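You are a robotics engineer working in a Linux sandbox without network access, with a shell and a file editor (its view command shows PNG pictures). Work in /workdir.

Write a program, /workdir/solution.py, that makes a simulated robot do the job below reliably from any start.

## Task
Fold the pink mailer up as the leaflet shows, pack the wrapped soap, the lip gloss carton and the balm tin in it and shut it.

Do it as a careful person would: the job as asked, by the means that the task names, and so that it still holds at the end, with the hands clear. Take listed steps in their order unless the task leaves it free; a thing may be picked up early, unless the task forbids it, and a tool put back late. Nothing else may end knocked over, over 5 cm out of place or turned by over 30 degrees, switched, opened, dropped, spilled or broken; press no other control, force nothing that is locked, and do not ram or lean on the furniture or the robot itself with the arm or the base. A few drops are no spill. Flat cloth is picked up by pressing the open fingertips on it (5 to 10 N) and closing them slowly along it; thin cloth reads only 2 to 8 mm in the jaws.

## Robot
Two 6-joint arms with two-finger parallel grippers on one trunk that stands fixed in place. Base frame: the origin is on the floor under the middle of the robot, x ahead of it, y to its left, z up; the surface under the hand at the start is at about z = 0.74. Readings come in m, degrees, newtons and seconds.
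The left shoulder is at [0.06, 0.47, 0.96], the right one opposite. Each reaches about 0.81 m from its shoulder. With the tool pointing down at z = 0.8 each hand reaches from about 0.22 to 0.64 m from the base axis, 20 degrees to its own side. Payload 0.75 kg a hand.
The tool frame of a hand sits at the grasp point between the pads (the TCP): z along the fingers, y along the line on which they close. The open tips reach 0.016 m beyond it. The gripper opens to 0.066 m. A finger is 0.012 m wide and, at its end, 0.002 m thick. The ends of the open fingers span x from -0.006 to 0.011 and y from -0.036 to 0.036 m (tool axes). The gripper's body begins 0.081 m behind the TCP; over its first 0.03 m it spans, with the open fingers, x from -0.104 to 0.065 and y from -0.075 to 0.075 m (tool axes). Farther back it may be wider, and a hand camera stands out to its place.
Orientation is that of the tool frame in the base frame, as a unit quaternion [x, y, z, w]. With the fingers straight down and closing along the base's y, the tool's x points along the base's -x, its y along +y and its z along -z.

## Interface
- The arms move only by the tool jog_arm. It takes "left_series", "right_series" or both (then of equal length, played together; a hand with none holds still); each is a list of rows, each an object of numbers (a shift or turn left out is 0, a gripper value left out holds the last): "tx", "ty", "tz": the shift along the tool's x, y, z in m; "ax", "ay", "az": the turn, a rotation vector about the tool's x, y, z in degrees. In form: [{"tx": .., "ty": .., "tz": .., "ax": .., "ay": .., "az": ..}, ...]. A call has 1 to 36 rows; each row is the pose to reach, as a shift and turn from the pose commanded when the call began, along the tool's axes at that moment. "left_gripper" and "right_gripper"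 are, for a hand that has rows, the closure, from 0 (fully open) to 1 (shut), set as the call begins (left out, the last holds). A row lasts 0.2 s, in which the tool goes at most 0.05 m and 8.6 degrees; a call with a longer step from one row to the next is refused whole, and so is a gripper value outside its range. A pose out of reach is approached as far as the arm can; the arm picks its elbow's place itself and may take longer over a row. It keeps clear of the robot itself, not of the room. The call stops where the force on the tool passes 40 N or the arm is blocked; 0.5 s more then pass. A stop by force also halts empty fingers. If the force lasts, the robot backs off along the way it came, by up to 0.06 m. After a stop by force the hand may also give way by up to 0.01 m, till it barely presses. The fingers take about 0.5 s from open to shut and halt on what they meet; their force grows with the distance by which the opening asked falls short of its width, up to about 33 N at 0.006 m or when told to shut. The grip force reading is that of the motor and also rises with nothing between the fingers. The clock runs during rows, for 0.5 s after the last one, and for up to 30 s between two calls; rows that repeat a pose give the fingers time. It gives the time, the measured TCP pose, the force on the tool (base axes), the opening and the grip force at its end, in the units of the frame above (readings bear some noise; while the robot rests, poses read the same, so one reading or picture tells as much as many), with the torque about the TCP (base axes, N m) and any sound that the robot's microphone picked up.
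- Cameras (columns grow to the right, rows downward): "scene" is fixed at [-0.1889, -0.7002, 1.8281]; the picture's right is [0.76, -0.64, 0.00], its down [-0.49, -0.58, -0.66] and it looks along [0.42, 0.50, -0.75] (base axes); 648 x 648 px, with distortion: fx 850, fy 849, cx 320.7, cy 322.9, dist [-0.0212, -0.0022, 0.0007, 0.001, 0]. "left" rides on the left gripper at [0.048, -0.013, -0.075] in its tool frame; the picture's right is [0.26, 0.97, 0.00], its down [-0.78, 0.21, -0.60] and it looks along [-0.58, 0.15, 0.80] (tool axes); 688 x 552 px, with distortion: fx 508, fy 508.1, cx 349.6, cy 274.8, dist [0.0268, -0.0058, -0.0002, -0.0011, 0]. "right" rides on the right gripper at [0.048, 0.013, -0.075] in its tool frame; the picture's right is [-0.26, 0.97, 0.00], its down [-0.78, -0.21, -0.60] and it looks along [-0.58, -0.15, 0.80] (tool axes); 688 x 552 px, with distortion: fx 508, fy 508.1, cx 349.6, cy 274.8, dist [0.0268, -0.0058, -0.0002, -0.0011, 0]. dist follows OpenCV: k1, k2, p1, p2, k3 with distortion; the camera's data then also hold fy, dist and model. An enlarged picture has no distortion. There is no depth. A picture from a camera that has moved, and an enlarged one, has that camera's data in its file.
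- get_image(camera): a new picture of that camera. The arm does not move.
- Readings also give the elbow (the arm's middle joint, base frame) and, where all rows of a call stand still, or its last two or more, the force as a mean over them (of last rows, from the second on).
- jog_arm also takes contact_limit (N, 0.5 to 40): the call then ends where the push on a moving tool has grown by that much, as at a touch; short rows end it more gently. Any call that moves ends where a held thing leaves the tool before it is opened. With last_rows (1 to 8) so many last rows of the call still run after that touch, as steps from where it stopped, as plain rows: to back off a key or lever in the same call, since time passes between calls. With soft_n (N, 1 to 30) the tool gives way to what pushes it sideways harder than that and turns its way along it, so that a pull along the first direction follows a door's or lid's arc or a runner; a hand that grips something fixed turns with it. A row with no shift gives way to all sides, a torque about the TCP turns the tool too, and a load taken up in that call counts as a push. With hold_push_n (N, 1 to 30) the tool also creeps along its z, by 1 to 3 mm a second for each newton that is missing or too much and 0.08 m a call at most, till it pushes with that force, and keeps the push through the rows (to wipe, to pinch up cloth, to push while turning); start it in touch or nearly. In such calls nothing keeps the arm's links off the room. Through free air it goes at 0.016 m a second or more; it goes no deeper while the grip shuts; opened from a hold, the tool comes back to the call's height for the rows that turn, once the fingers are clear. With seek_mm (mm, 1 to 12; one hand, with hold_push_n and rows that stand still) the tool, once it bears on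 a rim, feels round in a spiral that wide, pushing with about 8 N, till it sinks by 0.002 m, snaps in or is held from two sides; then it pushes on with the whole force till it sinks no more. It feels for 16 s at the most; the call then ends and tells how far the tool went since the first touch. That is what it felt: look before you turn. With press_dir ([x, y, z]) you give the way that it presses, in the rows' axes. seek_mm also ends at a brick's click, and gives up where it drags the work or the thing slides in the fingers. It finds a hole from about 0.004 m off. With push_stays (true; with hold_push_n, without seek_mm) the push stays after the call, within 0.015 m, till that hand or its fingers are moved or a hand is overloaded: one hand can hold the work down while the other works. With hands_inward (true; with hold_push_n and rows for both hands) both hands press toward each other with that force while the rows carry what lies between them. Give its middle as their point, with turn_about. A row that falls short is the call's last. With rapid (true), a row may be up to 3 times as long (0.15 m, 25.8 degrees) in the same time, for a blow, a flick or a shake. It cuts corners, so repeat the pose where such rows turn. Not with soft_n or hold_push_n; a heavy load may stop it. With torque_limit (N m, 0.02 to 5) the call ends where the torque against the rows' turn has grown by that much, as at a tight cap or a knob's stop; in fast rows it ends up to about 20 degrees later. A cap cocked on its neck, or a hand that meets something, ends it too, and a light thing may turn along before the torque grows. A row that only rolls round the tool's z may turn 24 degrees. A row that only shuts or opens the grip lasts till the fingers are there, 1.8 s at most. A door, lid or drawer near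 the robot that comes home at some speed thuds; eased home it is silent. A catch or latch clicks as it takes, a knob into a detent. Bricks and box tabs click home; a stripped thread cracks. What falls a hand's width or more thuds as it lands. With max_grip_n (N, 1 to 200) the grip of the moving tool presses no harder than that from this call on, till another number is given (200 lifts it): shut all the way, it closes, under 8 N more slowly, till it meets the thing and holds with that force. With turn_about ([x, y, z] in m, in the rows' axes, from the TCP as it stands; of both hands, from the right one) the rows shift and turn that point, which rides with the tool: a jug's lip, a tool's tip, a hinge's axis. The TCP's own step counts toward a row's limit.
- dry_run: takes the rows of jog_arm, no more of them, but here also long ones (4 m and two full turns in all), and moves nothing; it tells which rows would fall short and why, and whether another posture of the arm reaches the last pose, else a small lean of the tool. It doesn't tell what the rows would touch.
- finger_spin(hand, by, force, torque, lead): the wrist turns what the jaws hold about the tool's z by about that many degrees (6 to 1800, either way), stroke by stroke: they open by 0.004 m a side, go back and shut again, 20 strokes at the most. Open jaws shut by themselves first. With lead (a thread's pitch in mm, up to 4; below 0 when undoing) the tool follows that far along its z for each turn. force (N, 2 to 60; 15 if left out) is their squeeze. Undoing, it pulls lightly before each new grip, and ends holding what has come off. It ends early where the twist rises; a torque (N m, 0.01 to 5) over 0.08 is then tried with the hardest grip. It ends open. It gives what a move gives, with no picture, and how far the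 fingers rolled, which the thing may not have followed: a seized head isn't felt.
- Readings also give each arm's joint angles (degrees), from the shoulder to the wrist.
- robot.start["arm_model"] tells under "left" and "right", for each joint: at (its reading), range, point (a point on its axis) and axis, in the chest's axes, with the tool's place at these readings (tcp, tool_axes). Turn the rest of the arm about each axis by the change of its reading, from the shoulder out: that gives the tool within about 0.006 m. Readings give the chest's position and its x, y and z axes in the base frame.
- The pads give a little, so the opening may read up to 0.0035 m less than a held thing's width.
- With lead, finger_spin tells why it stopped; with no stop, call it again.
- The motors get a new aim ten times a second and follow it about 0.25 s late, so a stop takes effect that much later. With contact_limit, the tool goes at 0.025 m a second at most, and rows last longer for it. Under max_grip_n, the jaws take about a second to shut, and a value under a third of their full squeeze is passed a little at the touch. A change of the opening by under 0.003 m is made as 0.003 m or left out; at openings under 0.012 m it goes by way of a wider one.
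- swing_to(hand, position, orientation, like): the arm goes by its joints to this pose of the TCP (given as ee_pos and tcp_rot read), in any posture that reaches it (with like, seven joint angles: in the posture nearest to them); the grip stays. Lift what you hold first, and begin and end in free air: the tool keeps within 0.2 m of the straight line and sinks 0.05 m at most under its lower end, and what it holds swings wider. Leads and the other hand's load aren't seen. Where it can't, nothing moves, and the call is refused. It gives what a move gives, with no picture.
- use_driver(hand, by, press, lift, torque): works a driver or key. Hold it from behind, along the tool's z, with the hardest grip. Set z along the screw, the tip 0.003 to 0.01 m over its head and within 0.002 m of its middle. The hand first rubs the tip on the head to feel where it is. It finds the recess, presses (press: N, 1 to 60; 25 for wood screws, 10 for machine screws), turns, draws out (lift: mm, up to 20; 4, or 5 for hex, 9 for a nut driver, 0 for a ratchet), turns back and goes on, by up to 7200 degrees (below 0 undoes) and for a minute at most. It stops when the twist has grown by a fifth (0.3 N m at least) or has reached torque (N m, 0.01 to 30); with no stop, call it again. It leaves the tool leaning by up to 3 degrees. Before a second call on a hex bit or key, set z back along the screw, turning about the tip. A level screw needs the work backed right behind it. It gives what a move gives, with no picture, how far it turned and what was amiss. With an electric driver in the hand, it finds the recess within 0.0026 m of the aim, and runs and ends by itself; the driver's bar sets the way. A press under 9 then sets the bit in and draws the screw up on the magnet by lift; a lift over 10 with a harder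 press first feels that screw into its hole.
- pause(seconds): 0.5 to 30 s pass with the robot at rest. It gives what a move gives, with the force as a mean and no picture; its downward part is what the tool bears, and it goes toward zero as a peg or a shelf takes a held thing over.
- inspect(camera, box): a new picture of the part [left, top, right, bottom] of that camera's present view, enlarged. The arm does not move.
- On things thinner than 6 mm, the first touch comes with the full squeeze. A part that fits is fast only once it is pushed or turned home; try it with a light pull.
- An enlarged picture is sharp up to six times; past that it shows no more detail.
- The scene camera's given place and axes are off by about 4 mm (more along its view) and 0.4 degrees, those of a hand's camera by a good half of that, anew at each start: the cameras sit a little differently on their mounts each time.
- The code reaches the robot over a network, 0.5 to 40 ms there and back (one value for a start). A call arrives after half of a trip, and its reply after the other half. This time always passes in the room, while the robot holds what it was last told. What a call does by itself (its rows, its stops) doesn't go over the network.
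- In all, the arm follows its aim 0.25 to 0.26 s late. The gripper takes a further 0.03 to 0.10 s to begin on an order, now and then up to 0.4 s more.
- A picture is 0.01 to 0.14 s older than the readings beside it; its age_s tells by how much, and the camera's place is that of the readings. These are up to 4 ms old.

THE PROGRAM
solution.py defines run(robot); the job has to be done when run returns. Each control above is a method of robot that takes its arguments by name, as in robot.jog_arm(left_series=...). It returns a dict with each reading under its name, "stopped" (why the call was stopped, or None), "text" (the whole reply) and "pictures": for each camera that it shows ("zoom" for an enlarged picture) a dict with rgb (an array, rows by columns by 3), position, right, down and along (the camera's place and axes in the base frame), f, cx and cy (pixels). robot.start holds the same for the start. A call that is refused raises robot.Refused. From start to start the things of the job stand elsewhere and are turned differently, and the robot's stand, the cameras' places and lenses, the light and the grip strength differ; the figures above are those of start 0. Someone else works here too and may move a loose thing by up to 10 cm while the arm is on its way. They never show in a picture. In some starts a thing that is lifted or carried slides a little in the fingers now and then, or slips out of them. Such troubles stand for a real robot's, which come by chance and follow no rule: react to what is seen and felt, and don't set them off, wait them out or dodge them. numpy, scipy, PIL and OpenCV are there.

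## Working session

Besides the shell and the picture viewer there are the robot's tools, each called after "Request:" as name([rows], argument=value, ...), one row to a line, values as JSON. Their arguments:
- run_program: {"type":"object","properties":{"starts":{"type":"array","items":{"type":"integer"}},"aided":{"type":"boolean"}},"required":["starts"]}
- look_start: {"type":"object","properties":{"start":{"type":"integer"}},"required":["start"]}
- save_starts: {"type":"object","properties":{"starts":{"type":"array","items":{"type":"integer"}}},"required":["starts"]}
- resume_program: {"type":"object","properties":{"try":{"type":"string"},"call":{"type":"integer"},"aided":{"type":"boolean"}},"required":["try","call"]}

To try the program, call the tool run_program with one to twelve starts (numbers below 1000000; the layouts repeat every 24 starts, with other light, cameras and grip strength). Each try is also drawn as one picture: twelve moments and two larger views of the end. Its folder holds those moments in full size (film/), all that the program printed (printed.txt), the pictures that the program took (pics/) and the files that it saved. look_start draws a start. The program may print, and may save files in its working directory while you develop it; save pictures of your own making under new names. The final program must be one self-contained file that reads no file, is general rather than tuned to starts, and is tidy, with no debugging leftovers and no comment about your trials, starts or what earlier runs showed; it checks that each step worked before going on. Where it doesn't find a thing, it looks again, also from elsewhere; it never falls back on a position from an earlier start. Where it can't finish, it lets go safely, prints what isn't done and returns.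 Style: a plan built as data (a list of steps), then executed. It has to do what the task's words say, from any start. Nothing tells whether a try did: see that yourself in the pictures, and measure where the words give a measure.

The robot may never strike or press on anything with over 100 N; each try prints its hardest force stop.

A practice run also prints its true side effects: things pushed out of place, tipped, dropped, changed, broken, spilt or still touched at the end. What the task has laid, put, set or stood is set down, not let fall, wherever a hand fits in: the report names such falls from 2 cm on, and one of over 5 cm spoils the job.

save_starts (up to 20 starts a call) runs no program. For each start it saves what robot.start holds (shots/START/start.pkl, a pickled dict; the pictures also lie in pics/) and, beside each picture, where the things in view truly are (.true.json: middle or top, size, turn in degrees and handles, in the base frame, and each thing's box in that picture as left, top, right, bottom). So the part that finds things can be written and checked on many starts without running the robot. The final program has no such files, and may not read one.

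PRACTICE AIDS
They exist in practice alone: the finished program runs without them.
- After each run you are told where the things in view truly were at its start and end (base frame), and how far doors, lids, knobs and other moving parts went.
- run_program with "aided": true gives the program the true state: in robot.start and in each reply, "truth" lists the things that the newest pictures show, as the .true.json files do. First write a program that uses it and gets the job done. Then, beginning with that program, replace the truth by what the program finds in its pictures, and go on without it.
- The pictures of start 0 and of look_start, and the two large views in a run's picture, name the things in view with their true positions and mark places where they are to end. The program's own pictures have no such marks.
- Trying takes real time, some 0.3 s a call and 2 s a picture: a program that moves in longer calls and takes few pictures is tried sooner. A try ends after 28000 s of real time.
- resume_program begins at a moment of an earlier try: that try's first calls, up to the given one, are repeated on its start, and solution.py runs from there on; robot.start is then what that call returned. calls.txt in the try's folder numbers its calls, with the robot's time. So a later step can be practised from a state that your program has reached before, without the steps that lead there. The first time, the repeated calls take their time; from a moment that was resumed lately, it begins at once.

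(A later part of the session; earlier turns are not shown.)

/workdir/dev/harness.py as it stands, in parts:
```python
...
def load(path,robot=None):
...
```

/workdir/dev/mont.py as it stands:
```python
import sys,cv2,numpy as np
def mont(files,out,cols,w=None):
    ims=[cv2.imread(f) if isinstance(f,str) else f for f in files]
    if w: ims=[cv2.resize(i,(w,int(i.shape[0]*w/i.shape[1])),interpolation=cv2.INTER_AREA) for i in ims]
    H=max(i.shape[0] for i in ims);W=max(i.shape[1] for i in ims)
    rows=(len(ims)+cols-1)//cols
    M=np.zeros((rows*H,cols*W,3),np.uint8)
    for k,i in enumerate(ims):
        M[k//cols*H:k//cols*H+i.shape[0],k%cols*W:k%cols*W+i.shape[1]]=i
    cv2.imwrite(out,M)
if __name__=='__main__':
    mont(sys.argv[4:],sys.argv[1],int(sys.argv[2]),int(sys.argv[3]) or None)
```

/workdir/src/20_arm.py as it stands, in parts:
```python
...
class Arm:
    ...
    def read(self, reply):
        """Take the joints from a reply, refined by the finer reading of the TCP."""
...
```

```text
truly, at the end (base frame, m): pink mailer middle [0.289, 0.262, 0.742], turned -63.0 degrees; wrapped soap middle [0.372, -0.256, 0.755], turned -158.0 degrees; pink mailer inside top [0.293, 0.264, 0.743], turned -63.0 degrees; lip gloss carton middle [0.34, -0.178, 0.755], turned -158.0 degrees; balm tin middle [0.31, -0.103, 0.754], turned -158.0 degrees; pink mailer left back ear middle [0.316, 0.406, 0.742], turned to 0.1 degrees (shut 90.0, open 0.0); pink mailer left lid wing middle [0.402, 0.437, 0.745], turned to 8.5 degrees (shut 90.0, open 0.0); pink mailer left wall top middle [0.217, 0.404, 0.742], turned to 0.0 degrees (shut 90.0, open 0.0); pink mailer left inner wall middle [0.201, 0.435, 0.742], turned to 0.0 degrees (shut 90.0, open 0.0); pink mailer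 left outer wall middle [0.232, 0.373, 0.742], turned to 0.0 degrees (shut 90.0, open 0.0); pillow mist middle [0.336, -0.62, 0.786], turned -90.0 degrees; pink mailer back wall middle [0.37, 0.303, 0.742], turned to -0.0 degrees (shut 90.0, open 0.0); pink mailer lid middle [0.449, 0.343, 0.742], turned to 0.0 degrees (shut 90.0, open 0.0); pink mailer tuck flap middle [0.525, 0.382, 0.742], turned to 0.1 degrees (shut 90.0, open 0.0); project board middle [0.34, -0.178, 0.743], turned -158.0 degrees; pink mailer front wall middle [0.209, 0.221, 0.742], turned to 0.0 degrees (shut 90.0, open 0.0)
truly, parts that move: pink mailer right outer wall turns from 90 (shut) to 0 (open) degrees: -0 at the start, -0 to -0 on the way, -0 at the end; pink mailer right back ear turns from 90 (shut) to 0 (open) degrees: 0 at the start, 0 to 0 on the way, 0 at the end; pink mailer right wall top turns from 90 (shut) to 0 (open) degrees: 0 at the start, 0 to 0 on the way, 0 at the end; pink mailer back wall turns from 90 (shut) to 0 (open) degrees: -0 at the start, -0 to -0 on the way, -0 at the end; pink mailer right inner wall turns from 90 (shut) to 0 (open) degrees: 0 at the start, 0 to 0 on the way, 0 at the end; pink mailer right front ear turns from 90 (shut) to 0 (open) degrees: -0 at the start, -0 to -0 on the way, 0 at the end; pink mailer right lid wing turns from 90 (shut) to 0 (open) degrees: 0 at the start, 0 to 0 on the way, 0 at the end; pink mailer front wall turns from 90 (shut) to 0 (open) degrees: 0 at the start, 0 to 0 on the way, 0 at the end
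Trouble: lift flap did not come out right.
Trouble: the left hand was stopped on its way.
Trouble: the left hand was stopped on its way.
Trouble: the left hand was stopped on its way.
Trouble: the left hand was stopped on its way.
Trouble: the left hand was stopped on its way.
GAVE UP 0 raise the front wall 81 it failed again and again
soap [ 499. -161.   15.] -95 0
carton [ 415. -154.   15.] -95 0
tin [ 335. -147.   14.] -95 0
#85 end ([0.289, 0.262, 0.742], -63.0, 0) llwi=8

start 13: the program ran to its end; ended at 1031 s after 462 calls; force stops 0; side effects: none; picture: runs/078_start13/film.png
truly, at the start (base frame, m): pink mailer middle [0.29, 0.147, 0.741], turned -63.0 degrees; wrapped soap middle [0.43, -0.395, 0.755], turned -161.0 degrees; pink mailer inside top [0.294, 0.148, 0.743], turned -63.0 degrees; lip gloss carton middle [0.403, -0.315, 0.755], turned -161.0 degrees; balm tin middle [0.378, -0.239, 0.754], turned -161.0 degrees; project board middle [0.403, -0.315, 0.743], turned -161.0 degrees; pink mailer right outer wall middle [0.347, 0.035, 0.741], turned to -0.0 degrees (shut 90.0, open 0.0); pink mailer right wall top middle [0.363, 0.004, 0.741], turned to 0.0 degrees (shut 90.0, open 0.0); pink mailer right back ear middle [0.422, 0.084, 0.741], turned to 0.0 degrees (shut 90.0, open 0.0); pink mailer right inner wall middle [0.379, -0.026, 0.741], turned to 0.0 degrees (shut 90.0, open 0.0); pink mailer right front ear middle [0.264, 0.003, 0.741], turned to -0.0 degrees (shut 90.0, open 0.0); pink mailer back wall middle [0.371, 0.188, 0.741], turned to -0.0 degrees (shut 90.0, open 0.0); pink mailer front wall middle [0.21, 0.105, 0.741], turned to 0.0 degrees (shut 90.0, open 0.0); pink mailer right lid wing middle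 [0.498, 0.135, 0.741], turned to 0.0 degrees (shut 90.0, open 0.0); pink mailer lid middle [0.45, 0.228, 0.741], turned to -0.0 degrees (shut 90.0, open 0.0); pink mailer left outer wall middle [0.233, 0.258, 0.741], turned to -0.0 degrees (shut 90.0, open 0.0)
truly, at the end (base frame, m): pink mailer middle [0.343, 0.1, 0.741], turned -28.0 degrees; project board middle [0.403, -0.314, 0.743], turned -161.0 degrees; pink mailer left back ear middle [0.279, 0.171, 0.771], turned to 89.5 degrees (shut 90.0, open 0.0); pink mailer left wall top middle [0.264, 0.143, 0.805], turned to 79.8 degrees (shut 90.0, open 0.0); pink mailer back wall middle [0.371, 0.151, 0.773], turned to 91.2 degrees (shut 90.0, open 0.0); pink mailer left lid wing middle [0.271, 0.14, 0.779], turned to 89.1 degrees (shut 90.0, open 0.0); pink mailer left outer wall middle [0.261, 0.145, 0.773], turned to 89.6 degrees (shut 90.0, open 0.0); pink mailer left inner wall middle [0.267, 0.141, 0.775], turned to 99.4 degrees (shut 90.0, open 0.0); pink mailer lid middle [0.344, 0.1, 0.802], turned to 91.1 degrees (shut 90.0, open 0.0); pink mailer left front ear middle [0.248, 0.114, 0.772], turned to 89.5 degrees (shut 90.0, open 0.0)
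truly, parts that move: pink mailer right outer wall turns from 90 (shut) to 0 (open) degrees: -0 at the start, -0.1 to 90.5 on the way, 89.6 at the end; pink mailer right wall top turns from 90 (shut) to 0 (open) degrees: 0 at the start, 0 to 98.9 on the way, 82.7 at the end; pink mailer right back ear turns from 90 (shut) to 0 (open) degrees: 0 at the start, -20.4 to 144.8 on the way, 89.5 at the end; pink mailer right inner wall turns from 90 (shut) to 0 (open) degrees: 0 at the start, 0 to 110.8 on the way, 96.6 at the end; pink mailer right front ear turns from 90 (shut) to 0 (open) degrees: -0 at the start, -3.7 to 144 on the way, 89.5 at the end; pink mailer back wall turns from 90 (shut) to 0 (open) degrees: -0 at the start, -0 to 145.1 on the way, 91.2 at the end; pink mailer front wall turns from 90 (shut) to 0 (open) degrees: 0 at the start, 0 to 137.3 on the way, 89.2 at the end; pink mailer right lid wing turns from 90 (shut) to 0 (open) degrees: 0 at the start, 0 to 159.8 on the way, 94.9 at the end
soap [-49.   6.  12.] -92 0
carton [-9.  7. 12.] -92 0
tin [41.  4. 11.] -58 0
#462 end ([0.343, 0.1, 0.741], -28.0, 0) bw=91 l=91 lbe=90 lfe=90 liw=99 llwi=89 low=90 lwto=80

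start 14: the program ran to its end; ended at 980 s after 436 calls; force stops 0; side effects: none; picture: runs/078_start14/film.png
truly, at the start (base frame, m): pink mailer middle [0.355, 0.141, 0.741], turned -57.0 degrees; wrapped soap middle [0.459, -0.294, 0.755], turned -169.0 degrees; pink mailer inside top [0.359, 0.143, 0.743], turned -57.0 degrees; lip gloss carton middle [0.442, -0.21, 0.755], turned -169.0 degrees; balm tin middle [0.426, -0.132, 0.754], turned -169.0 degrees; project board middle [0.442, -0.21, 0.743], turned -169.0 degrees; pink mailer front wall middle [0.28, 0.092, 0.741], turned to 0.0 degrees (shut 90.0, open 0.0); pink mailer left front ear middle [0.218, 0.191, 0.741], turned to -0.0 degrees (shut 90.0, open 0.0); pink mailer left outer wall middle [0.288, 0.246, 0.741], turned to -0.0 degrees (shut 90.0, open 0.0); pink mailer right front ear middle [0.343, -0.005, 0.741], turned to -0.0 degrees (shut 90.0, open 0.0); pink mailer right inner wall middle [0.46, -0.022, 0.741], turned to 0.0 degrees (shut 90.0, open 0.0); pink mailer left wall top middle [0.269, 0.276, 0.741], turned to 0.0 degrees (shut 90.0, open 0.0); pink mailer right wall top middle [0.442, 0.007, 0.741], turned to 0.0 degrees (shut 90.0, open 0.0); pink mailer right outer wall middle [0.423, 0.036, 0.741], turned to -0.0 degrees (shut 90.0, open 0.0); pink mailer back wall middle [0.432, 0.19, 0.741], turned to -0.0 degrees (shut 90.0, open 0.0); pink mailer left inner wall middle [0.251, 0.304, 0.741], turned to 0.0 degrees (shut 90.0, open 0.0)
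truly, at the end (base frame, m): pink mailer middle [0.364, 0.098, 0.741], turned -27.0 degrees; project board middle [0.442, -0.211, 0.743], turned -169.0 degrees; pink mailer left back ear middle [0.298, 0.167, 0.771], turned to 89.5 degrees (shut 90.0, open 0.0); pink mailer left wall top middle [0.283, 0.138, 0.805], turned to 81.7 degrees (shut 90.0, open 0.0); pink mailer back wall middle [0.39, 0.15, 0.773], turned to 91.2 degrees (shut 90.0, open 0.0); pink mailer left lid wing middle [0.29, 0.135, 0.779], turned to 89.1 degrees (shut 90.0, open 0.0); pink mailer left outer wall middle [0.28, 0.14, 0.773], turned to 89.6 degrees (shut 90.0, open 0.0); pink mailer left inner wall middle [0.287, 0.137, 0.774], turned to 97.5 degrees (shut 90.0, open 0.0); pink mailer lid middle [0.364, 0.098, 0.802], turned to 91.1 degrees (shut 90.0, open 0.0)
truly, parts that move: pink mailer front wall turns from 90 (shut) to 0 (open) degrees: 0 at the start, 0 to 137.5 on the way, 89.2 at the end; pink mailer left front ear turns from 90 (shut) to 0 (open) degrees: -0 at the start, -4 to 153.9 on the way, 89.5 at the end; pink mailer left outer wall turns from 90 (shut) to 0 (open) degrees: -0 at the start, -0 to 90.4 on the way, 89.6 at the end; pink mailer right front ear turns from 90 (shut) to 0 (open) degrees: -0 at the start, -4 to 144.8 on the way, 89.5 at the end; pink mailer right inner wall turns from 90 (shut) to 0 (open) degrees: 0 at the start, 0 to 110.6 on the way, 100.3 at the end; pink mailer left wall top turns from 90 (shut) to 0 (open) degrees: 0 at the start, 0 to 99.3 on the way, 81.7 at the end; pink mailer right wall top turns from 90 (shut) to 0 (open) degrees: 0 at the start, 0 to 80.2 on the way, 78.9 at the end; pink mailer right outer wall turns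 from 90 (shut) to 0 (open) degrees: -0 at the start, -0.2 to 90.4 on the way, 89.7 at the end
soap [-49.   3.  12.] -91 0
carton [-7.  4. 12.] -91 0
tin [42.  5. 11.] -79 0
#436 end ([0.364, 0.098, 0.741], -27.0, 0) bw=91 l=91 lbe=90 lfe=90 liw=98 llwi=89 low=90 lwto=82

start 15: the program ran to its end; ended at 973 s after 437 calls; force stops 0; side effects: none; picture: runs/078_start15/film.png
truly, at the start (base frame, m): pink mailer middle [0.423, 0.23, 0.741], turned -83.0 degrees; wrapped soap middle [0.425, -0.29, 0.755], turned 146.0 degrees; pink mailer inside top [0.427, 0.231, 0.743], turned -83.0 degrees; lip gloss carton middle [0.472, -0.22, 0.755], turned 146.0 degrees; balm tin middle [0.517, -0.154, 0.754], turned 146.0 degrees; pink mailer front wall middle [0.333, 0.22, 0.741], turned to 0.0 degrees (shut 90.0, open 0.0); pink mailer right front ear middle [0.348, 0.104, 0.741], turned to -0.0 degrees (shut 90.0, open 0.0); pink mailer right outer wall middle [0.437, 0.106, 0.741], turned to -0.0 degrees (shut 90.0, open 0.0); pink mailer right wall top middle [0.441, 0.072, 0.741], turned to 0.0 degrees (shut 90.0, open 0.0); pink mailer back wall middle [0.513, 0.241, 0.741], turned to -0.0 degrees (shut 90.0, open 0.0); pink mailer right inner wall middle [0.445, 0.038, 0.741], turned to 0.0 degrees (shut 90.0, open 0.0); pink mailer right back ear middle [0.525, 0.125, 0.741], turned to 0.0 degrees (shut 90.0, open 0.0); pink mailer left front ear middle [0.32, 0.335, 0.741], turned to -0.0 degrees (shut 90.0, open 0.0); pink mailer left outer wall middle [0.408, 0.354, 0.741], turned to -0.0 degrees (shut 90.0, open 0.0); pink mailer left wall top middle [0.404, 0.389, 0.741], turned to 0.0 degrees (shut 90.0, open 0.0); pink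 mailer left back ear middle [0.498, 0.356, 0.741], turned to 0.0 degrees (shut 90.0, open 0.0)
truly, at the end (base frame, m): pink mailer middle [0.366, 0.111, 0.741], turned -28.0 degrees; pillow mist middle [0.436, -0.67, 0.786], turned -90.0 degrees; project board middle [0.473, -0.22, 0.743], turned 146.0 degrees; pink mailer left back ear middle [0.301, 0.181, 0.771], turned to 89.5 degrees (shut 90.0, open 0.0); pink mailer left wall top middle [0.286, 0.153, 0.805], turned to 80.1 degrees (shut 90.0, open 0.0); pink mailer left lid wing middle [0.294, 0.15, 0.779], turned to 89.1 degrees (shut 90.0, open 0.0); pink mailer left outer wall middle [0.283, 0.154, 0.773], turned to 89.6 degrees (shut 90.0, open 0.0); pink mailer back wall middle [0.393, 0.163, 0.773], turned to 91.1 degrees (shut 90.0, open 0.0); pink mailer left inner wall middle [0.29, 0.151, 0.775], turned to 99.1 degrees (shut 90.0, open 0.0); pink mailer lid middle [0.366, 0.111, 0.802], turned to 91.2 degrees (shut 90.0, open 0.0); earplugs middle [0.426, -0.75, 0.752], turned -78.0 degrees
truly, parts that move: pink mailer front wall turns from 90 (shut) to 0 (open) degrees: 0 at the start, 0 to 137.7 on the way, 89.2 at the end; pink mailer right front ear turns from 90 (shut) to 0 (open) degrees: -0 at the start, -4.2 to 144.4 on the way, 89.5 at the end; pink mailer right outer wall turns from 90 (shut) to 0 (open) degrees: -0 at the start, -0 to 90.4 on the way, 89.7 at the end; pink mailer right wall top turns from 90 (shut) to 0 (open) degrees: 0 at the start, 0 to 79.9 on the way, 78.8 at the end; pink mailer back wall turns from 90 (shut) to 0 (open) degrees: -0 at the start, -0 to 141.6 on the way, 91.1 at the end; pink mailer right inner wall turns from 90 (shut) to 0 (open) degrees: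 0 at the start, 0 to 107.1 on the way, 100.4 at the end; pink mailer right back ear turns from 90 (shut) to 0 (open) degrees: 0 at the start, -11.5 to 144.7 on the way, 89.5 at the end; pink mailer left front ear turns from 90 (shut) to 0 (open) degrees: -0 at the start, -4.2 to 149 on the way, 89.5 at the end
soap [-42.  -1.  12.] -89 0
carton [-2. -4. 12.] -88 0
tin [43.  1. 11.] -125 0
#437 end ([0.366, 0.111, 0.741], -28.0, 0) bw=91 l=91 lbe=90 lfe=90 liw=99 llwi=89 low=90 lwto=80

start 16: the program ran to its end; ended at 970 s after 439 calls; force stops 0; side effects: none; picture: runs/078_start16/film.png
truly, at the start (base frame, m): pink mailer middle [0.413, 0.206, 0.741], turned -87.0 degrees; wrapped soap middle [0.414, -0.184, 0.755], turned 61.0 degrees; pink mailer inside top [0.417, 0.206, 0.743], turned -87.0 degrees; lip gloss carton middle [0.488, -0.226, 0.755], turned 61.0 degrees; balm tin middle [0.558, -0.265, 0.754], turned 61.0 degrees; pink mailer right front ear middle [0.331, 0.084, 0.741], turned to -0.0 degrees (shut 90.0, open 0.0); pink mailer right outer wall middle [0.421, 0.081, 0.741], turned to -0.0 degrees (shut 90.0, open 0.0); pink mailer front wall middle [0.323, 0.2, 0.741], turned to 0.0 degrees (shut 90.0, open 0.0); pink mailer right wall top middle [0.423, 0.046, 0.741], turned to 0.0 degrees (shut 90.0, open 0.0); pink mailer right inner wall middle [0.425, 0.012, 0.741], turned to 0.0 degrees (shut 90.0, open 0.0); project board middle [0.488, -0.226, 0.743], turned 61.0 degrees; pink mailer right back ear middle [0.509, 0.095, 0.741], turned to 0.0 degrees (shut 90.0, open 0.0); pink mailer back wall middle [0.504, 0.211, 0.741], turned to -0.0 degrees (shut 90.0, open 0.0); pink mailer left front ear middle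 [0.318, 0.316, 0.741], turned to -0.0 degrees (shut 90.0, open 0.0); pink mailer left outer wall middle [0.406, 0.33, 0.741], turned to -0.0 degrees (shut 90.0, open 0.0); pink mailer right lid wing middle [0.599, 0.111, 0.741], turned to 0.0 degrees (shut 90.0, open 0.0)
truly, at the end (base frame, m): pink mailer middle [0.376, 0.106, 0.741], turned -27.0 degrees; project board middle [0.488, -0.226, 0.743], turned 61.0 degrees; pink mailer left back ear middle [0.31, 0.175, 0.771], turned to 89.5 degrees (shut 90.0, open 0.0); pink mailer left wall top middle [0.295, 0.147, 0.805], turned to 81.1 degrees (shut 90.0, open 0.0); pink mailer back wall middle [0.402, 0.158, 0.773], turned to 91.1 degrees (shut 90.0, open 0.0); pink mailer left outer wall middle [0.292, 0.148, 0.773], turned to 89.6 degrees (shut 90.0, open 0.0); pink mailer left lid wing middle [0.303, 0.144, 0.779], turned to 89.1 degrees (shut 90.0, open 0.0); pink mailer left inner wall middle [0.299, 0.145, 0.775], turned to 98.2 degrees (shut 90.0, open 0.0); pink mailer lid middle [0.376, 0.106, 0.802], turned to 91.2 degrees (shut 90.0, open 0.0); pink mailer left front ear middle [0.281, 0.117, 0.772], turned to 89.5 degrees (shut 90.0, open 0.0); earplugs middle [0.476, -0.75, 0.752], turned -78.0 degrees
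truly, parts that move: pink mailer right front ear turns from 90 (shut) to 0 (open) degrees: -0 at the start, -3.8 to 147.4 on the way, 89.5 at the end; pink mailer right outer wall turns from 90 (shut) to 0 (open) degrees: -0 at the start, -0 to 90.4 on the way, 89.7 at the end; pink mailer front wall turns from 90 (shut) to 0 (open) degrees: 0 at the start, -0.2 to 137.4 on the way, 89.2 at the end; pink mailer right wall top turns from 90 (shut) to 0 (open) degrees: 0 at the start, -0.1 to 79.9 on the way, 78.7 at the end; pink mailer right inner wall turns from 90 (shut) to 0 (open) degrees: 0 at the start, 0 to 104.5 on the way, 100.5 at the end; pink mailer right back ear turns from 90 (shut) to 0 (open) degrees: 0 at the start, -14.3 to 144.7 on the way, 89.5 at the end; pink mailer back wall turns from 90 (shut) to 0 (open) degrees: -0 at the start, -0.1 to 142.9 on the way, 91.1 at the end; pink mailer left front ear turns from 90 (shut) to 0 (open) degrees: -0 at the start, -3.8 to 152.9 on the way, 89.5 at the end
soap [-48.   4.  12.] 84 0
carton [-10.   3.  12.] 89 0
tin [44.  6. 11.] 166 0
#439 end ([0.376, 0.106, 0.741], -27.0, 0) bw=91 l=91 lbe=90 lfe=90 liw=98 llwi=89 low=90 lwto=81

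start 17: the program ran to its end; ended at 982 s after 428 calls; force stops 0; side effects: none; picture: runs/078_start17/film.png
truly, at the start (base frame, m): pink mailer middle [0.31, 0.118, 0.741], turned -72.0 degrees; wrapped soap middle [0.472, -0.223, 0.755], turned -87.0 degrees; pink mailer inside top [0.314, 0.12, 0.743], turned -72.0 degrees; lip gloss carton middle [0.387, -0.227, 0.755], turned -87.0 degrees; balm tin middle [0.307, -0.231, 0.754], turned -87.0 degrees; pink mailer back wall middle [0.396, 0.146, 0.741], turned to -0.0 degrees (shut 90.0, open 0.0); pink mailer right outer wall middle [0.347, -0.001, 0.741], turned to -0.0 degrees (shut 90.0, open 0.0); pink mailer front wall middle [0.224, 0.091, 0.741], turned to 0.0 degrees (shut 90.0, open 0.0); pink mailer right back ear middle [0.43, 0.034, 0.741], turned to 0.0 degrees (shut 90.0, open 0.0); pink mailer left outer wall middle [0.272, 0.238, 0.741], turned to -0.0 degrees (shut 90.0, open 0.0); pink mailer left back ear middle [0.36, 0.256, 0.741], turned to 0.0 degrees (shut 90.0, open 0.0); pink mailer right wall top middle [0.358, -0.034, 0.741], turned to 0.0 degrees (shut 90.0, open 0.0); pink mailer right front ear middle [0.26, -0.019, 0.741], turned to -0.0 degrees (shut 90.0, open 0.0); pink mailer lid middle [0.481, 0.172, 0.741], turned to -0.0 degrees (shut 90.0, open 0.0); pink mailer left front ear middle [0.19, 0.202, 0.741], turned to -0.0 degrees (shut 90.0, open 0.0); pink mailer left wall top middle [0.262, 0.271, 0.741], turned to 0.0 degrees (shut 90.0, open 0.0)
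truly, at the end (base frame, m): pink mailer middle [0.348, 0.104, 0.741], turned -28.0 degrees; project board middle [0.387, -0.227, 0.743], turned -87.0 degrees; pink mailer left back ear middle [0.283, 0.175, 0.771], turned to 89.5 degrees (shut 90.0, open 0.0); pink mailer left wall top middle [0.268, 0.147, 0.805], turned to 81.9 degrees (shut 90.0, open 0.0); pink mailer back wall middle [0.375, 0.156, 0.773], turned to 91.2 degrees (shut 90.0, open 0.0); pink mailer left lid wing middle [0.275, 0.144, 0.779], turned to 89.1 degrees (shut 90.0, open 0.0); pink mailer left outer wall middle [0.265, 0.148, 0.773], turned to 89.6 degrees (shut 90.0, open 0.0); pink mailer left inner wall middle [0.272, 0.145, 0.774], turned to 97.4 degrees (shut 90.0, open 0.0); pink mailer lid middle [0.348, 0.104, 0.802], turned to 91.1 degrees (shut 90.0, open 0.0)
truly, parts that move: pink mailer back wall turns from 90 (shut) to 0 (open) degrees: -0 at the start, -0 to 141.4 on the way, 91.2 at the end; pink mailer right outer wall turns from 90 (shut) to 0 (open) degrees: -0 at the start, -0 to 90.4 on the way, 89.7 at the end; pink mailer front wall turns from 90 (shut) to 0 (open) degrees: 0 at the start, -0.2 to 137.7 on the way, 89.2 at the end; pink mailer right back ear turns from 90 (shut) to 0 (open) degrees: 0 at the start, -11.1 to 147.7 on the way, 89.5 at the end; pink mailer left outer wall turns from 90 (shut) to 0 (open) degrees: -0 at the start, -0 to 90.4 on the way, 89.6 at the end; pink mailer left back ear turns from 90 (shut) to 0 (open) degrees: 0 at the start, -11.1 to 146.8 on the way, 89.5 at the end; pink mailer right wall top turns from 90 (shut) to 0 (open) degrees: 0 at the start, -0.1 to 80.2 on the way, 79.2 at the end; pink mailer right front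 ear turns from 90 (shut) to 0 (open) degrees: -0 at the start, -4.2 to 145.5 on the way, 89.5 at the end
soap [-51.   2.  12.] -91 0
carton [-10.   2.  12.] -89 0
tin [42.  7. 11.] 3 0
#428 end ([0.348, 0.104, 0.741], -28.0, 0) bw=91 l=91 lbe=90 lfe=90 liw=97 llwi=89 low=90 lwto=82

start 18: the program ran to its end; ended at 1004 s after 447 calls; force stops 0; side effects: none; picture: runs/078_start18/film.png
truly, at the start (base frame, m): pink mailer middle [0.364, 0.239, 0.741], turned -71.0 degrees; wrapped soap middle [0.375, -0.087, 0.755], turned 10.0 degrees; pink mailer inside top [0.368, 0.241, 0.743], turned -71.0 degrees; lip gloss carton middle [0.391, -0.171, 0.755], turned 10.0 degrees; balm tin middle [0.405, -0.249, 0.754], turned 10.0 degrees; pink mailer front wall middle [0.279, 0.209, 0.741], turned to 0.0 degrees (shut 90.0, open 0.0); pink mailer right front ear middle [0.319, 0.1, 0.741], turned to -0.0 degrees (shut 90.0, open 0.0); project board middle [0.391, -0.171, 0.743], turned 10.0 degrees; pink mailer right outer wall middle [0.406, 0.121, 0.741], turned to -0.0 degrees (shut 90.0, open 0.0); pink mailer right wall top middle [0.417, 0.088, 0.741], turned to 0.0 degrees (shut 90.0, open 0.0); pink mailer right inner wall middle [0.429, 0.056, 0.741], turned to 0.0 degrees (shut 90.0, open 0.0); pink mailer left front ear middle [0.242, 0.319, 0.741], turned to -0.0 degrees (shut 90.0, open 0.0); pink mailer back wall middle [0.45, 0.269, 0.741], turned to -0.0 degrees (shut 90.0, open 0.0); pink mailer right back ear middle [0.487, 0.159, 0.741], turned to 0.0 degrees (shut 90.0, open 0.0); pink mailer left outer wall middle [0.323, 0.357, 0.741], turned to -0.0 degrees (shut 90.0, open 0.0); pink mailer left wall top middle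 [0.311, 0.39, 0.741], turned to 0.0 degrees (shut 90.0, open 0.0)
truly, at the end (base frame, m): pink mailer middle [0.37, 0.103, 0.741], turned -26.0 degrees; pillow mist middle [0.386, -0.67, 0.786], turned -90.0 degrees; project board middle [0.391, -0.171, 0.743], turned 10.0 degrees; pink mailer left back ear middle [0.303, 0.172, 0.771], turned to 89.5 degrees (shut 90.0, open 0.0); pink mailer left wall top middle [0.289, 0.143, 0.805], turned to 80.0 degrees (shut 90.0, open 0.0); pink mailer back wall middle [0.396, 0.156, 0.773], turned to 91.2 degrees (shut 90.0, open 0.0); pink mailer left lid wing middle [0.296, 0.14, 0.779], turned to 89.1 degrees (shut 90.0, open 0.0); pink mailer left outer wall middle [0.286, 0.144, 0.773], turned to 89.6 degrees (shut 90.0, open 0.0); pink mailer left inner wall middle [0.292, 0.141, 0.775], turned to 99.2 degrees (shut 90.0, open 0.0); pink mailer lid middle [0.37, 0.103, 0.802], turned to 91.1 degrees (shut 90.0, open 0.0); pink mailer left front ear middle [0.274, 0.113, 0.772], turned to 89.5 degrees (shut 90.0, open 0.0); tray middle [0.556, -0.7, 0.757], turned -90.0 degrees
truly, parts that move: pink mailer front wall turns from 90 (shut) to 0 (open) degrees: 0 at the start, 0 to 137.4 on the way, 89.2 at the end; pink mailer right front ear turns from 90 (shut) to 0 (open) degrees: -0 at the start, -3.7 to 146.2 on the way, 89.5 at the end; pink mailer right outer wall turns from 90 (shut) to 0 (open) degrees: -0 at the start, -0 to 90.4 on the way, 89.7 at the end; pink mailer right wall top turns from 90 (shut) to 0 (open) degrees: 0 at the start, -0.1 to 94.7 on the way, 79.4 at the end; pink mailer right inner wall turns from 90 (shut) to 0 (open) degrees: 0 at the start, 0 to 105.5 on the way, 99.8 at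 the end; pink mailer left front ear turns from 90 (shut) to 0 (open) degrees: -0 at the start, -3.7 to 155.3 on the way, 89.5 at the end; pink mailer back wall turns from 90 (shut) to 0 (open) degrees: -0 at the start, -0 to 143.2 on the way, 91.2 at the end; pink mailer right back ear turns from 90 (shut) to 0 (open) degrees: 0 at the start, -15.2 to 145.3 on the way, 89.5 at the end
soap [-50.  -2.  12.] 90 0
carton [-10.   1.  12.] 89 0
tin [41.  2. 11.] 115 0
#447 end ([0.37, 0.103, 0.741], -26.0, 0) bw=91 l=91 lbe=90 lfe=90 liw=99 llwi=89 low=90 lwto=80
```

```bash
cd /workdir
for n in 7 8 10; do echo == $n; grep -v 'hardest' runs/078_start$n/log.txt | sed -n '/^CK 12/,$p' | grep -v "NOTE.*\[\]" | head -22 | cut -c1-200; done
```

```text
== 7
CK 12 405
#417 LOOK 0.93 1s at(371,98,-28) err(-1,2,-0.1) rock 0/0 liw=90/98 lwto=90/81 tuf=65/59
#417 crease_tuck done l:m[ 0 -0 -1] op30 r:m[-0 -1 -0] op66 box(-1,1,0,z0,t0) tuf=59
STOP 424 stopped in row 4 (left hand): the held thing left the tool; the commanded pose is now the 
#431 in l:m[2 3 5] op35 r:m[ 0 -2  1] op66 box(-1,-67,0,z1,t0) l=23 riw=85 rwto=95 tuf=139
#441 LOOK 0.75 5s at(331,29,-32) err(-8,2,-0.0) rock 0/0 l=0/7 liw=90/98 llwi=96/92 lwto=90/81 rlwi=40/72 tuf=76/64
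#441 shut_lid done l:m[ 1 -1 -0] op66 r:m[ 0 -2  2] op66 box(-8,1,-0,z0,t0) l=7 tuf=64
#441 TROUBLE shut lid did not come out right l:m[ 1 -1 -0] op66 r:m[ 0 -2  2] op66 box(-8,1,-0,z0,t0) 
#442 LOOK 0.92 2s at(325,33,-32) err(-1,2,-0.1) rock 0/0 l=5/7 liw=90/98 lwto=90/81 rlwi=40/72 tuf=65/64
#453 in l:m[2 3 5] op34 r:m[ 0 -2  2] op66 box(-1,-67,-0,z1,t0) l=23 tuf=141
#464 LOOK 0.73 8s at(326,-102,-77) err(-94,-20,36.2) rock 18/0 l=102/8 liw=90/98 lwto=90/81 tuf=90/65
#464 shut_lid done l:m[ 0  0 -0] op66 r:m[ 1 -1  2] op66 box(-95,-19,36,z0,t0) bw=89 l=8 tuf=65
CK 13 464
soap [-54.   2.  12.] 89 0
carton [-12.   2.  12.] 90 0
tin [45.  1. 11.] 134 0
#465 end ([0.286, -0.017, 0.741], -41.0, 0) bw=89 l=8 lbe=90 lfe=90 liw=98 llwi=92 low=90 lwto=81 tuf=65
== 8
CK 12 384
#396 LOOK 0.85 1s at(347,110,-28) err(0,-1,-0.2) rock 0/0 liw=90/99 lwto=90/80 tuf=60/60
#396 crease_tuck done l:m[-0  0 -0] op30 r:m[-0 -2  1] op66 box(-0,-0,-0,z0,t0) tuf=60
STOP 403 stopped in row 5 (left hand): the held thing left the tool; the commanded pose is now the 
#410 in l:m[2 3 5] op34 r:m[-0 -1  2] op66 box(2,-61,1,z1,t0) l=23 lwto=95 tuf=143
#421 LOOK 0.67 10s at(343,104,-24) err(4,-60,0.1) rock 8/0 bw=71/90 l=124/10 lwto=90/94 tuf=26/65
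#421 shut_lid done l:m[-0 -0 -1] op66 r:m[-0 -1  2] op66 box(3,-60,0,z0,t0) l=10 tuf=65
#421 TROUBLE shut lid did not come out right l:m[-0 -0 -1] op66 r:m[-0 -1  2] op66 box(3,-60,0,z0,t0) 
#423 LOOK 0.67 7s at(342,104,-24) err(5,-60,0.5) rock 8/0 bw=70/90 l=124/10 lwto=90/94 tuf=30/65
#427 TROUBLE the left hand has no hold of the tuck flap l:m[ 1 -0  1] op0 r:m[-0 -1  2] op66 box(4,-60,0,z0,t0) liw=85
#432 LOOK 0.67 7s at(343,103,-24) err(4,-60,0.4) rock 8/0 bw=69/90 l=124/10 lwto=90/94 tuf=33/65
#436 TROUBLE the left hand has no hold of the tuck flap l:m[ 0 -0 -0] op0 r:m[-0 -1  2] op66 box(4,-59,0,z0,t0) 
#441 LOOK 0.66 7s at(343,104,-24) err(4,-60,0.3) rock 8/0 bw=70/90 l=123/10 lwto=90/94 tuf=33/65
#445 TROUBLE the left hand has no hold of the tuck flap l:m[2 1 1] op0 r:m[-0 -1  2] op66 box(4,-59,0,z0,t0) 
#450 LOOK 0.65 7s at(343,104,-24) err(4,-60,0.2) rock 8/0 bw=70/90 l=123/10 lwto=90/94 tuf=33/65
#454 TROUBLE the left hand has no hold of the tuck flap l:m[ 3 -1  2] op0 r:m[-0 -1  2] op66 box(3,-60,0,z0,t0) 
#459 LOOK 0.67 6s at(343,104,-24) err(3,-60,-0.1) rock 8/0 bw=71/90 l=122/10 lwto=90/94 tuf=33/65
#463 TROUBLE the left hand has no hold of the tuck flap l:m[ 1 -0  1] op0 r:m[-0 -1  2] op66 box(3,-60,-0,z0,t0) 
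GAVE UP 12 shut the lid 463 it failed again and again
soap [-47.  20.  12.] 90 0
carton [-8. 10. 12.] 90 0
tin [46. 33. 11.] 179 0
== 10
CK 12 408
#420 LOOK 0.96 1s at(351,101,-27) err(-1,1,-0.4) rock 0/0 lwto=90/86 tuf=66/60
#420 crease_tuck done l:m[-0  0  0] op30 r:m[ 1 -2  1] op66 box(-2,2,-0,z0,t0) tuf=60
STOP 427 stopped in row 4 (left hand): the held thing left the tool; the commanded pose is now the 
#434 in l:m[-0 -1 -0] op33 r:m[ 0 -1  1] op66 box(-1,4,-0,z0,t0) l=70 tuf=111
#444 LOOK 0.82 1s at(351,96,-27) err(-1,1,-0.6) rock 0/0 l=92/91 lwto=90/86 tuf=53/88
#444 shut_lid done l:m[-0 -1 -0] op66 r:m[ 0 -1  2] op66 box(-2,2,0,z0,t0) l=91 tuf=88
#444 TROUBLE shut lid did not come out right l:m[-0 -1 -0] op66 r:m[ 0 -1  2] op66 box(-2,2,0,z0,t0) 
#445 LOOK 0.88 2s at(351,96,-27) err(-1,1,-0.5) rock 0/0 l=89/91 lwto=90/86 tuf=95/88
CK 13 445
soap [-51.   2.  12.] 91 0
carton [-13.   2.  12.] 88 0
tin [43.  3. 11.] -144 0
#446 end ([0.352, 0.099, 0.741], -27.0, 0) bw=91 fw=89 l=91 lbe=90 lfe=90 liw=94 llwi=93 low=90 lwto=86 tuf=88
```

```bash
cd /workdir; echo == 9; grep -v 'hardest' runs/078_start9/log.txt | sed -n '/^CK 9/,$p' | head -24 | sed -E 's/ l:m.*r:m/ r:m/' | cut -c1-170; echo == 12;  grep -v 'hardest' runs/078_start12/log.txt | head -22 | cut -c1-330; echo == 11; grep -B3 -A6 TROUBLE runs/078_start11/log.txt | cut -c1-170
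```

```text
== 9
CK 9 340
#349 LOOK 0.93 0s at(367,97,-27) err(0,-1,-0.4) rock 0/0 liw=90/99 lwto=90/80
#349 turn_mailer done r:m[-1 -2  0] op0 box(0,-1,-0,z0,t0) rlwi=94
#350 found soap [  90.7  307.5 -272.    54. ] r:m[-1 -2  0] op0 box(0,-1,-0,z0,t0) 
#352 close soap 0.79 306 -272 52 r:m[-0 -1 -1] op66 box(0,-1,-0,z0,t0) 
#354 close soap 0.68 306 -272 52 r:m[1 1 1] op66 box(0,-1,-0,z0,t0) 
#359 HELD soap gripped 0.63 [-8.  2.] true [ 6. -0. 11.] 0 op47 [1. 2. 0.]
#362 HELD soap over 0.63 [-7.  2.] true [ 7.  0. 12.] 21 op47 [0. 0. 2.]
#364 HELD soap down 0.42 [-11.  -3.] true [ 6. -0. 10.] 16 op48 [1. 3. 5.]
#365 lowered r:m[0 3 6] op47 box(0,-1,-0,z0,t0) 
#369 PACKED ['soap'] soap[-24.   5.  12.]-1/0
#371 LOOK 0.93 1s at(367,97,-27) err(0,-1,-0.4) rock 0/0 liw=90/99 lwto=90/80
#371 pack done r:m[0 1 0] op66 box(0,-1,-0,z0,t0) 
CK 10 371
#372 found carton [  86.5  374.4 -324.3   54. ] r:m[0 1 0] op66 box(0,-1,-0,z0,t0) 
#374 close carton 0.72 374 -323 52 r:m[-0 -0 -0] op66 box(0,-1,-0,z0,t0) 
#376 close carton 0.46 373 -323 50 r:m[-0  0  0] op66 box(0,-1,-0,z0,t0) 
#376 TROUBLE the carton is no longer where it was r:m[-0  0  0] op66 box(0,-1,-0,z0,t0) 
#380 LOOK 0.94 1s at(367,96,-27) err(0,-1,-0.4) rock 0/0 liw=90/99 lwto=90/80
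#381 found carton [  86.7  374.4 -324.3   54. ] r:m[1 1 0] op66 box(0,-1,-0,z0,t0) 
#383 close carton 0.72 373 -323 52 r:m[-0 -0 -1] op66 box(0,-1,-0,z0,t0) 
#385 close carton 0.47 374 -323 50 r:m[ 0 -0  1] op66 box(0,-1,-0,z0,t0) 
#385 TROUBLE the carton is no longer where it was r:m[ 0 -0  1] op66 box(0,-1,-0,z0,t0) 
#389 LOOK 0.94 1s at(367,97,-27) err(0,-1,-0.4) rock 0/0 liw=90/99 lwto=90/80
== 12
cal 12 0.62 [ 2.7  0.8 -0.1] [289.5 268.6] -60
CK 0 35
#36 LOOK 0.69 1s at(289,269,-61) err(0,0,0.0) rock 0/0 
#36 fetch_blank done l:m[-0 -1  0] op66 r:m[-0 -1  0] op66 box(0,1,-0,z0,t0) 
#48 pinch l:m[ 0  2 -0] op62 r:m[-0 -2 -0] op66 box(0,2,1,z1,t0) 
#49 bent l:m[-3  2 -2] op53 r:m[-0 -2 -0] op66 box(0,2,-0,z1,t0) llwi=39
#54 LOOK 0.70 1s at(292,263,-63) err(0,0,0.1) rock 0/0 llwi=7/8
#54 lift_flap done l:m[1 1 1] op66 r:m[-0 -3  0] op66 box(-0,0,0,z1,t0) llwi=8
#54 TROUBLE lift flap did not come out right l:m[1 1 1] op66 r:m[-0 -3  0] op66 box(-0,0,0,z1,t0) 
#55 LOOK 0.84 2s at(292,263,-63) err(0,-0,0.1) rock 0/0 bw=-2/-0 fw=55/0 llwi=7/8
NOTE 56 ["left hand out of reach, approached as far as the arm can: row 27 (row 27: the arm would meet the robot's body; short by 0.021 m and 0.0 degrees)"]
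#57 TROUBLE the left hand was stopped on its way l:m[-0 -0 -0] op66 r:m[-0 -3  1] op66 box(0,-0,0,z1,t0) 
#61 LOOK 0.84 2s at(292,263,-63) err(0,-1,0.1) rock 0/0 bw=-2/-0 fw=55/0 llwi=7/8
NOTE 62 ["left hand out of reach, approached as far as the arm can: row 27 (row 27: the arm would meet the robot's body; short by 0.022 m and 0.0 degrees)"]
#63 TROUBLE the left hand was stopped on its way l:m[-0  0  0] op66 r:m[-0 -3  1] op66 box(-0,-1,0,z1,t0) 
#67 LOOK 0.84 2s at(292,263,-63) err(0,-0,0.1) rock 0/0 bw=-2/-0 fw=55/0 llwi=7/8
NOTE 68 ["left hand out of reach, approached as far as the arm can: row 27 (row 27: the arm would meet the robot's body; short by 0.022 m and 0.0 degrees)"]
#69 TROUBLE the left hand was stopped on its way l:m[-0 -0 -0] op66 r:m[-0 -3  1] op66 box(-0,-0,0,z1,t0) 
#73 LOOK 0.84 2s at(292,263,-63) err(0,-0,0.1) rock 0/0 bw=-2/-0 fw=50/0 llwi=7/8
NOTE 74 ["left hand out of reach, approached as far as the arm can: row 27 (row 27: the arm would meet the robot's body; short by 0.006 m and 1.0 degrees)"]
#75 TROUBLE the left hand was stopped on its way l:m[-0 -0 -0] op66 r:m[-0 -3  2] op66 box(-0,-0,0,z1,t0) 
#79 LOOK 0.84 2s at(292,263,-63) err(0,-1,0.1) rock 0/0 bw=-2/-0 fw=55/0 llwi=7/8
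== 11
#151 143 l:m[-1 -0  1] op0 r:m[ 1  1 -0] op0 box(1,1,0,z1,t0) fw=74 rbe=86 rfe=143
#158 LOOK 0.87 6s at(395,220,88) err(1,0,0.1) rock 0/0 bw=65/73 l=11/1 rbe=44/86 rfe=85/86 rlwi=27/1
#158 fold_ears done l:m[-1  1 -0] op0 r:m[ 0 -0 -0] op0 box(2,0,1,z1,t0) rfe=86
#158 TROUBLE fold ears did not come out right l:m[-1  1 -0] op0 r:m[ 0 -0 -0] op0 box(2,0,1,z1,t0) 
#159 LOOK 0.90 1s at(395,220,88) err(0,0,0.1) rock 0/0 bw=65/73 l=12/1 rbe=44/86 rfe=85/86 rlwi=27/1
#167 143 l:m[-2  4 -1] op0 r:m[ 2 -1 -0] op0 box(1,1,1,z1,t0) bw=70 rbe=153
#174 LOOK 0.79 1s at(393,217,87) err(0,0,0.3) rock 0/0 bw=65/70 l=9/1 rbe=97/93 rfe=85/86 rlwi=23/1
#174 fold_ears done l:m[ 0 -0  1] op0 r:m[ 0 -0  1] op0 box(1,0,-0,z1,t0) rbe=93
CK 3 174
#184 LOOK 0.85 0s at(408,224,-95) err(2,-1,0.2) rock 0/0 lbe=13/-2
```

```bash
cd /workdir; python3 dev/mont.py /tmp/m.png 3 430 runs/078_start12/seen_0036.jpg runs/078_start12/seen_0055.jpg runs/078_start7/seen_0464.jpg runs/078_start8/seen_0421.jpg runs/078_start11/seen_0158.jpg runs/078_start10/seen_0444.jpg
cat > /tmp/d.py <<'EOF'
import glob,pickle,re,sys
for r in sorted(glob.glob('runs/07[678]_*')):
    L=open(r+'/log.txt').read(); out=[]
    for w in ('left','right'):
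        v=[t['now'] for f in sorted(glob.glob(r+'/look_*.pkl')) for t in [pickle.load(open(f,'rb'))['truth'].get(f'pink mailer {w} lid wing')] if t and t['now']>60]
        out.append([round(x) for x in v[:1]+v[-2:]])
    print(r[5:],out,re.findall(r'bent .*llwi=(\d+)',L),re.findall(r'LOOK.*llwi=\d+/(\d+)',L)[:1],re.findall(r' in (l:m\[[^\]]*\])',L), len(re.findall(r' (?:-9|4) l:m',L)))
EOF
python3 /tmp/d.py; grep -B5 -A3 "TROUBLE something" runs/078_start9/log.txt | cut -c1-200
```

```text
076_start3 [[91, 90, 90], [94, 94, 94]] ['41'] ['18'] ['l:m[-0 -0 -1]'] 15
077_start0 [[91, 89, 89], [94, 94, 94]] ['39'] ['17'] ['l:m[-1 -1 -2]'] 12
077_start1 [[92, 90, 90], [93, 93, 93]] ['37'] ['16'] ['l:m[-1 -0 -2]'] 14
077_start2 [[94, 93, 93], []] ['40'] ['17'] ['l:m[-1 -1  0]'] 8
077_start4 [[92, 91, 91], [93, 93, 93]] ['40'] ['16'] ['l:m[-1 -1 -1]'] 14
077_start5 [[92, 89, 89], [96, 96, 96]] ['40', '46'] ['8'] ['l:m[-1 -1 -1]'] 11
077_start6 [[94, 91, 91], [95, 95, 95]] ['41'] ['18'] ['l:m[-1 -2  0]'] 10
078_start10 [[93, 93, 93], [91, 91, 91]] ['42'] ['93'] ['l:m[-0 -1 -0]'] 19
078_start11 [[93, 89, 89], [95, 95, 95]] ['41'] ['17'] ['l:m[-0 -2  1]'] 10
078_start12 [[], []] ['39'] ['8'] [] 0
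078_start13 [[91, 86, 89], [95, 95, 95]] ['42'] ['18'] ['l:m[-0 -1 -0]'] 21
078_start14 [[93, 87, 89], [96, 96, 96]] ['41'] ['17'] ['l:m[-2 -1  1]'] 18
078_start15 [[92, 88, 89], [94, 94, 94]] ['42'] ['17'] ['l:m[-0 -2 -0]'] 10
078_start16 [[92, 88, 89], [94, 94, 94]] ['40'] ['17'] ['l:m[-1 -1 -1]'] 10
078_start17 [[92, 88, 89], [93, 93, 93]] ['41'] ['17'] ['l:m[-1 -2 -1]'] 10
078_start18 [[93, 88, 89], [95, 95, 95]] ['38'] ['16'] ['l:m[-1 -1 -1]'] 18
078_start7 [[96, 92, 92], [72, 72, 72]] ['42'] ['19'] ['l:m[2 3 5]', 'l:m[2 3 5]'] 10
078_start8 [[73, 72, 72], [93, 93, 93]] ['40'] ['16'] ['l:m[2 3 5]'] 12
078_start9 [[91, 88, 88], [94, 94, 94]] ['41'] ['17'] [] 11
NOTE 291 ['heard: click, click']
#293 comb l:m[4 2 8] op9 r:m[ 1  0 -0] op2 box(3,1,-0,z1,t0) liw=100 lwto=80
#301 LOOK 0.95 0s at(376,114,-88) err(2,-2,0.1) rock 0/0 liw=90/99 low=90/90 lwto=90/80
#301 roll_side done l:m[1 1 4] op26 r:m[ 1 -1  2] op30 box(2,-2,0,z0,t0) 
CK 7 301
#302 TROUBLE something is in the right hand's way l:m[1 2 5] op26 r:m[-4  2 17] op40 box(2,-2,0,z0,t0) 
#306 LOOK 0.92 1s at(376,114,-88) err(2,-1,0.1) rock 0/0 liw=90/99 llwi=-4/-4 lwto=90/80
#323 LOOK 0.96 1s at(377,114,-88) err(1,-2,0.1) rock 0/0 liw=90/99 llwi=92/91 lwto=90/80
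#323 fold_wing done l:m[0 1 4] op0 r:m[-0 -0  0] op30 box(1,-2,0,z0,t0) llwi=91
```

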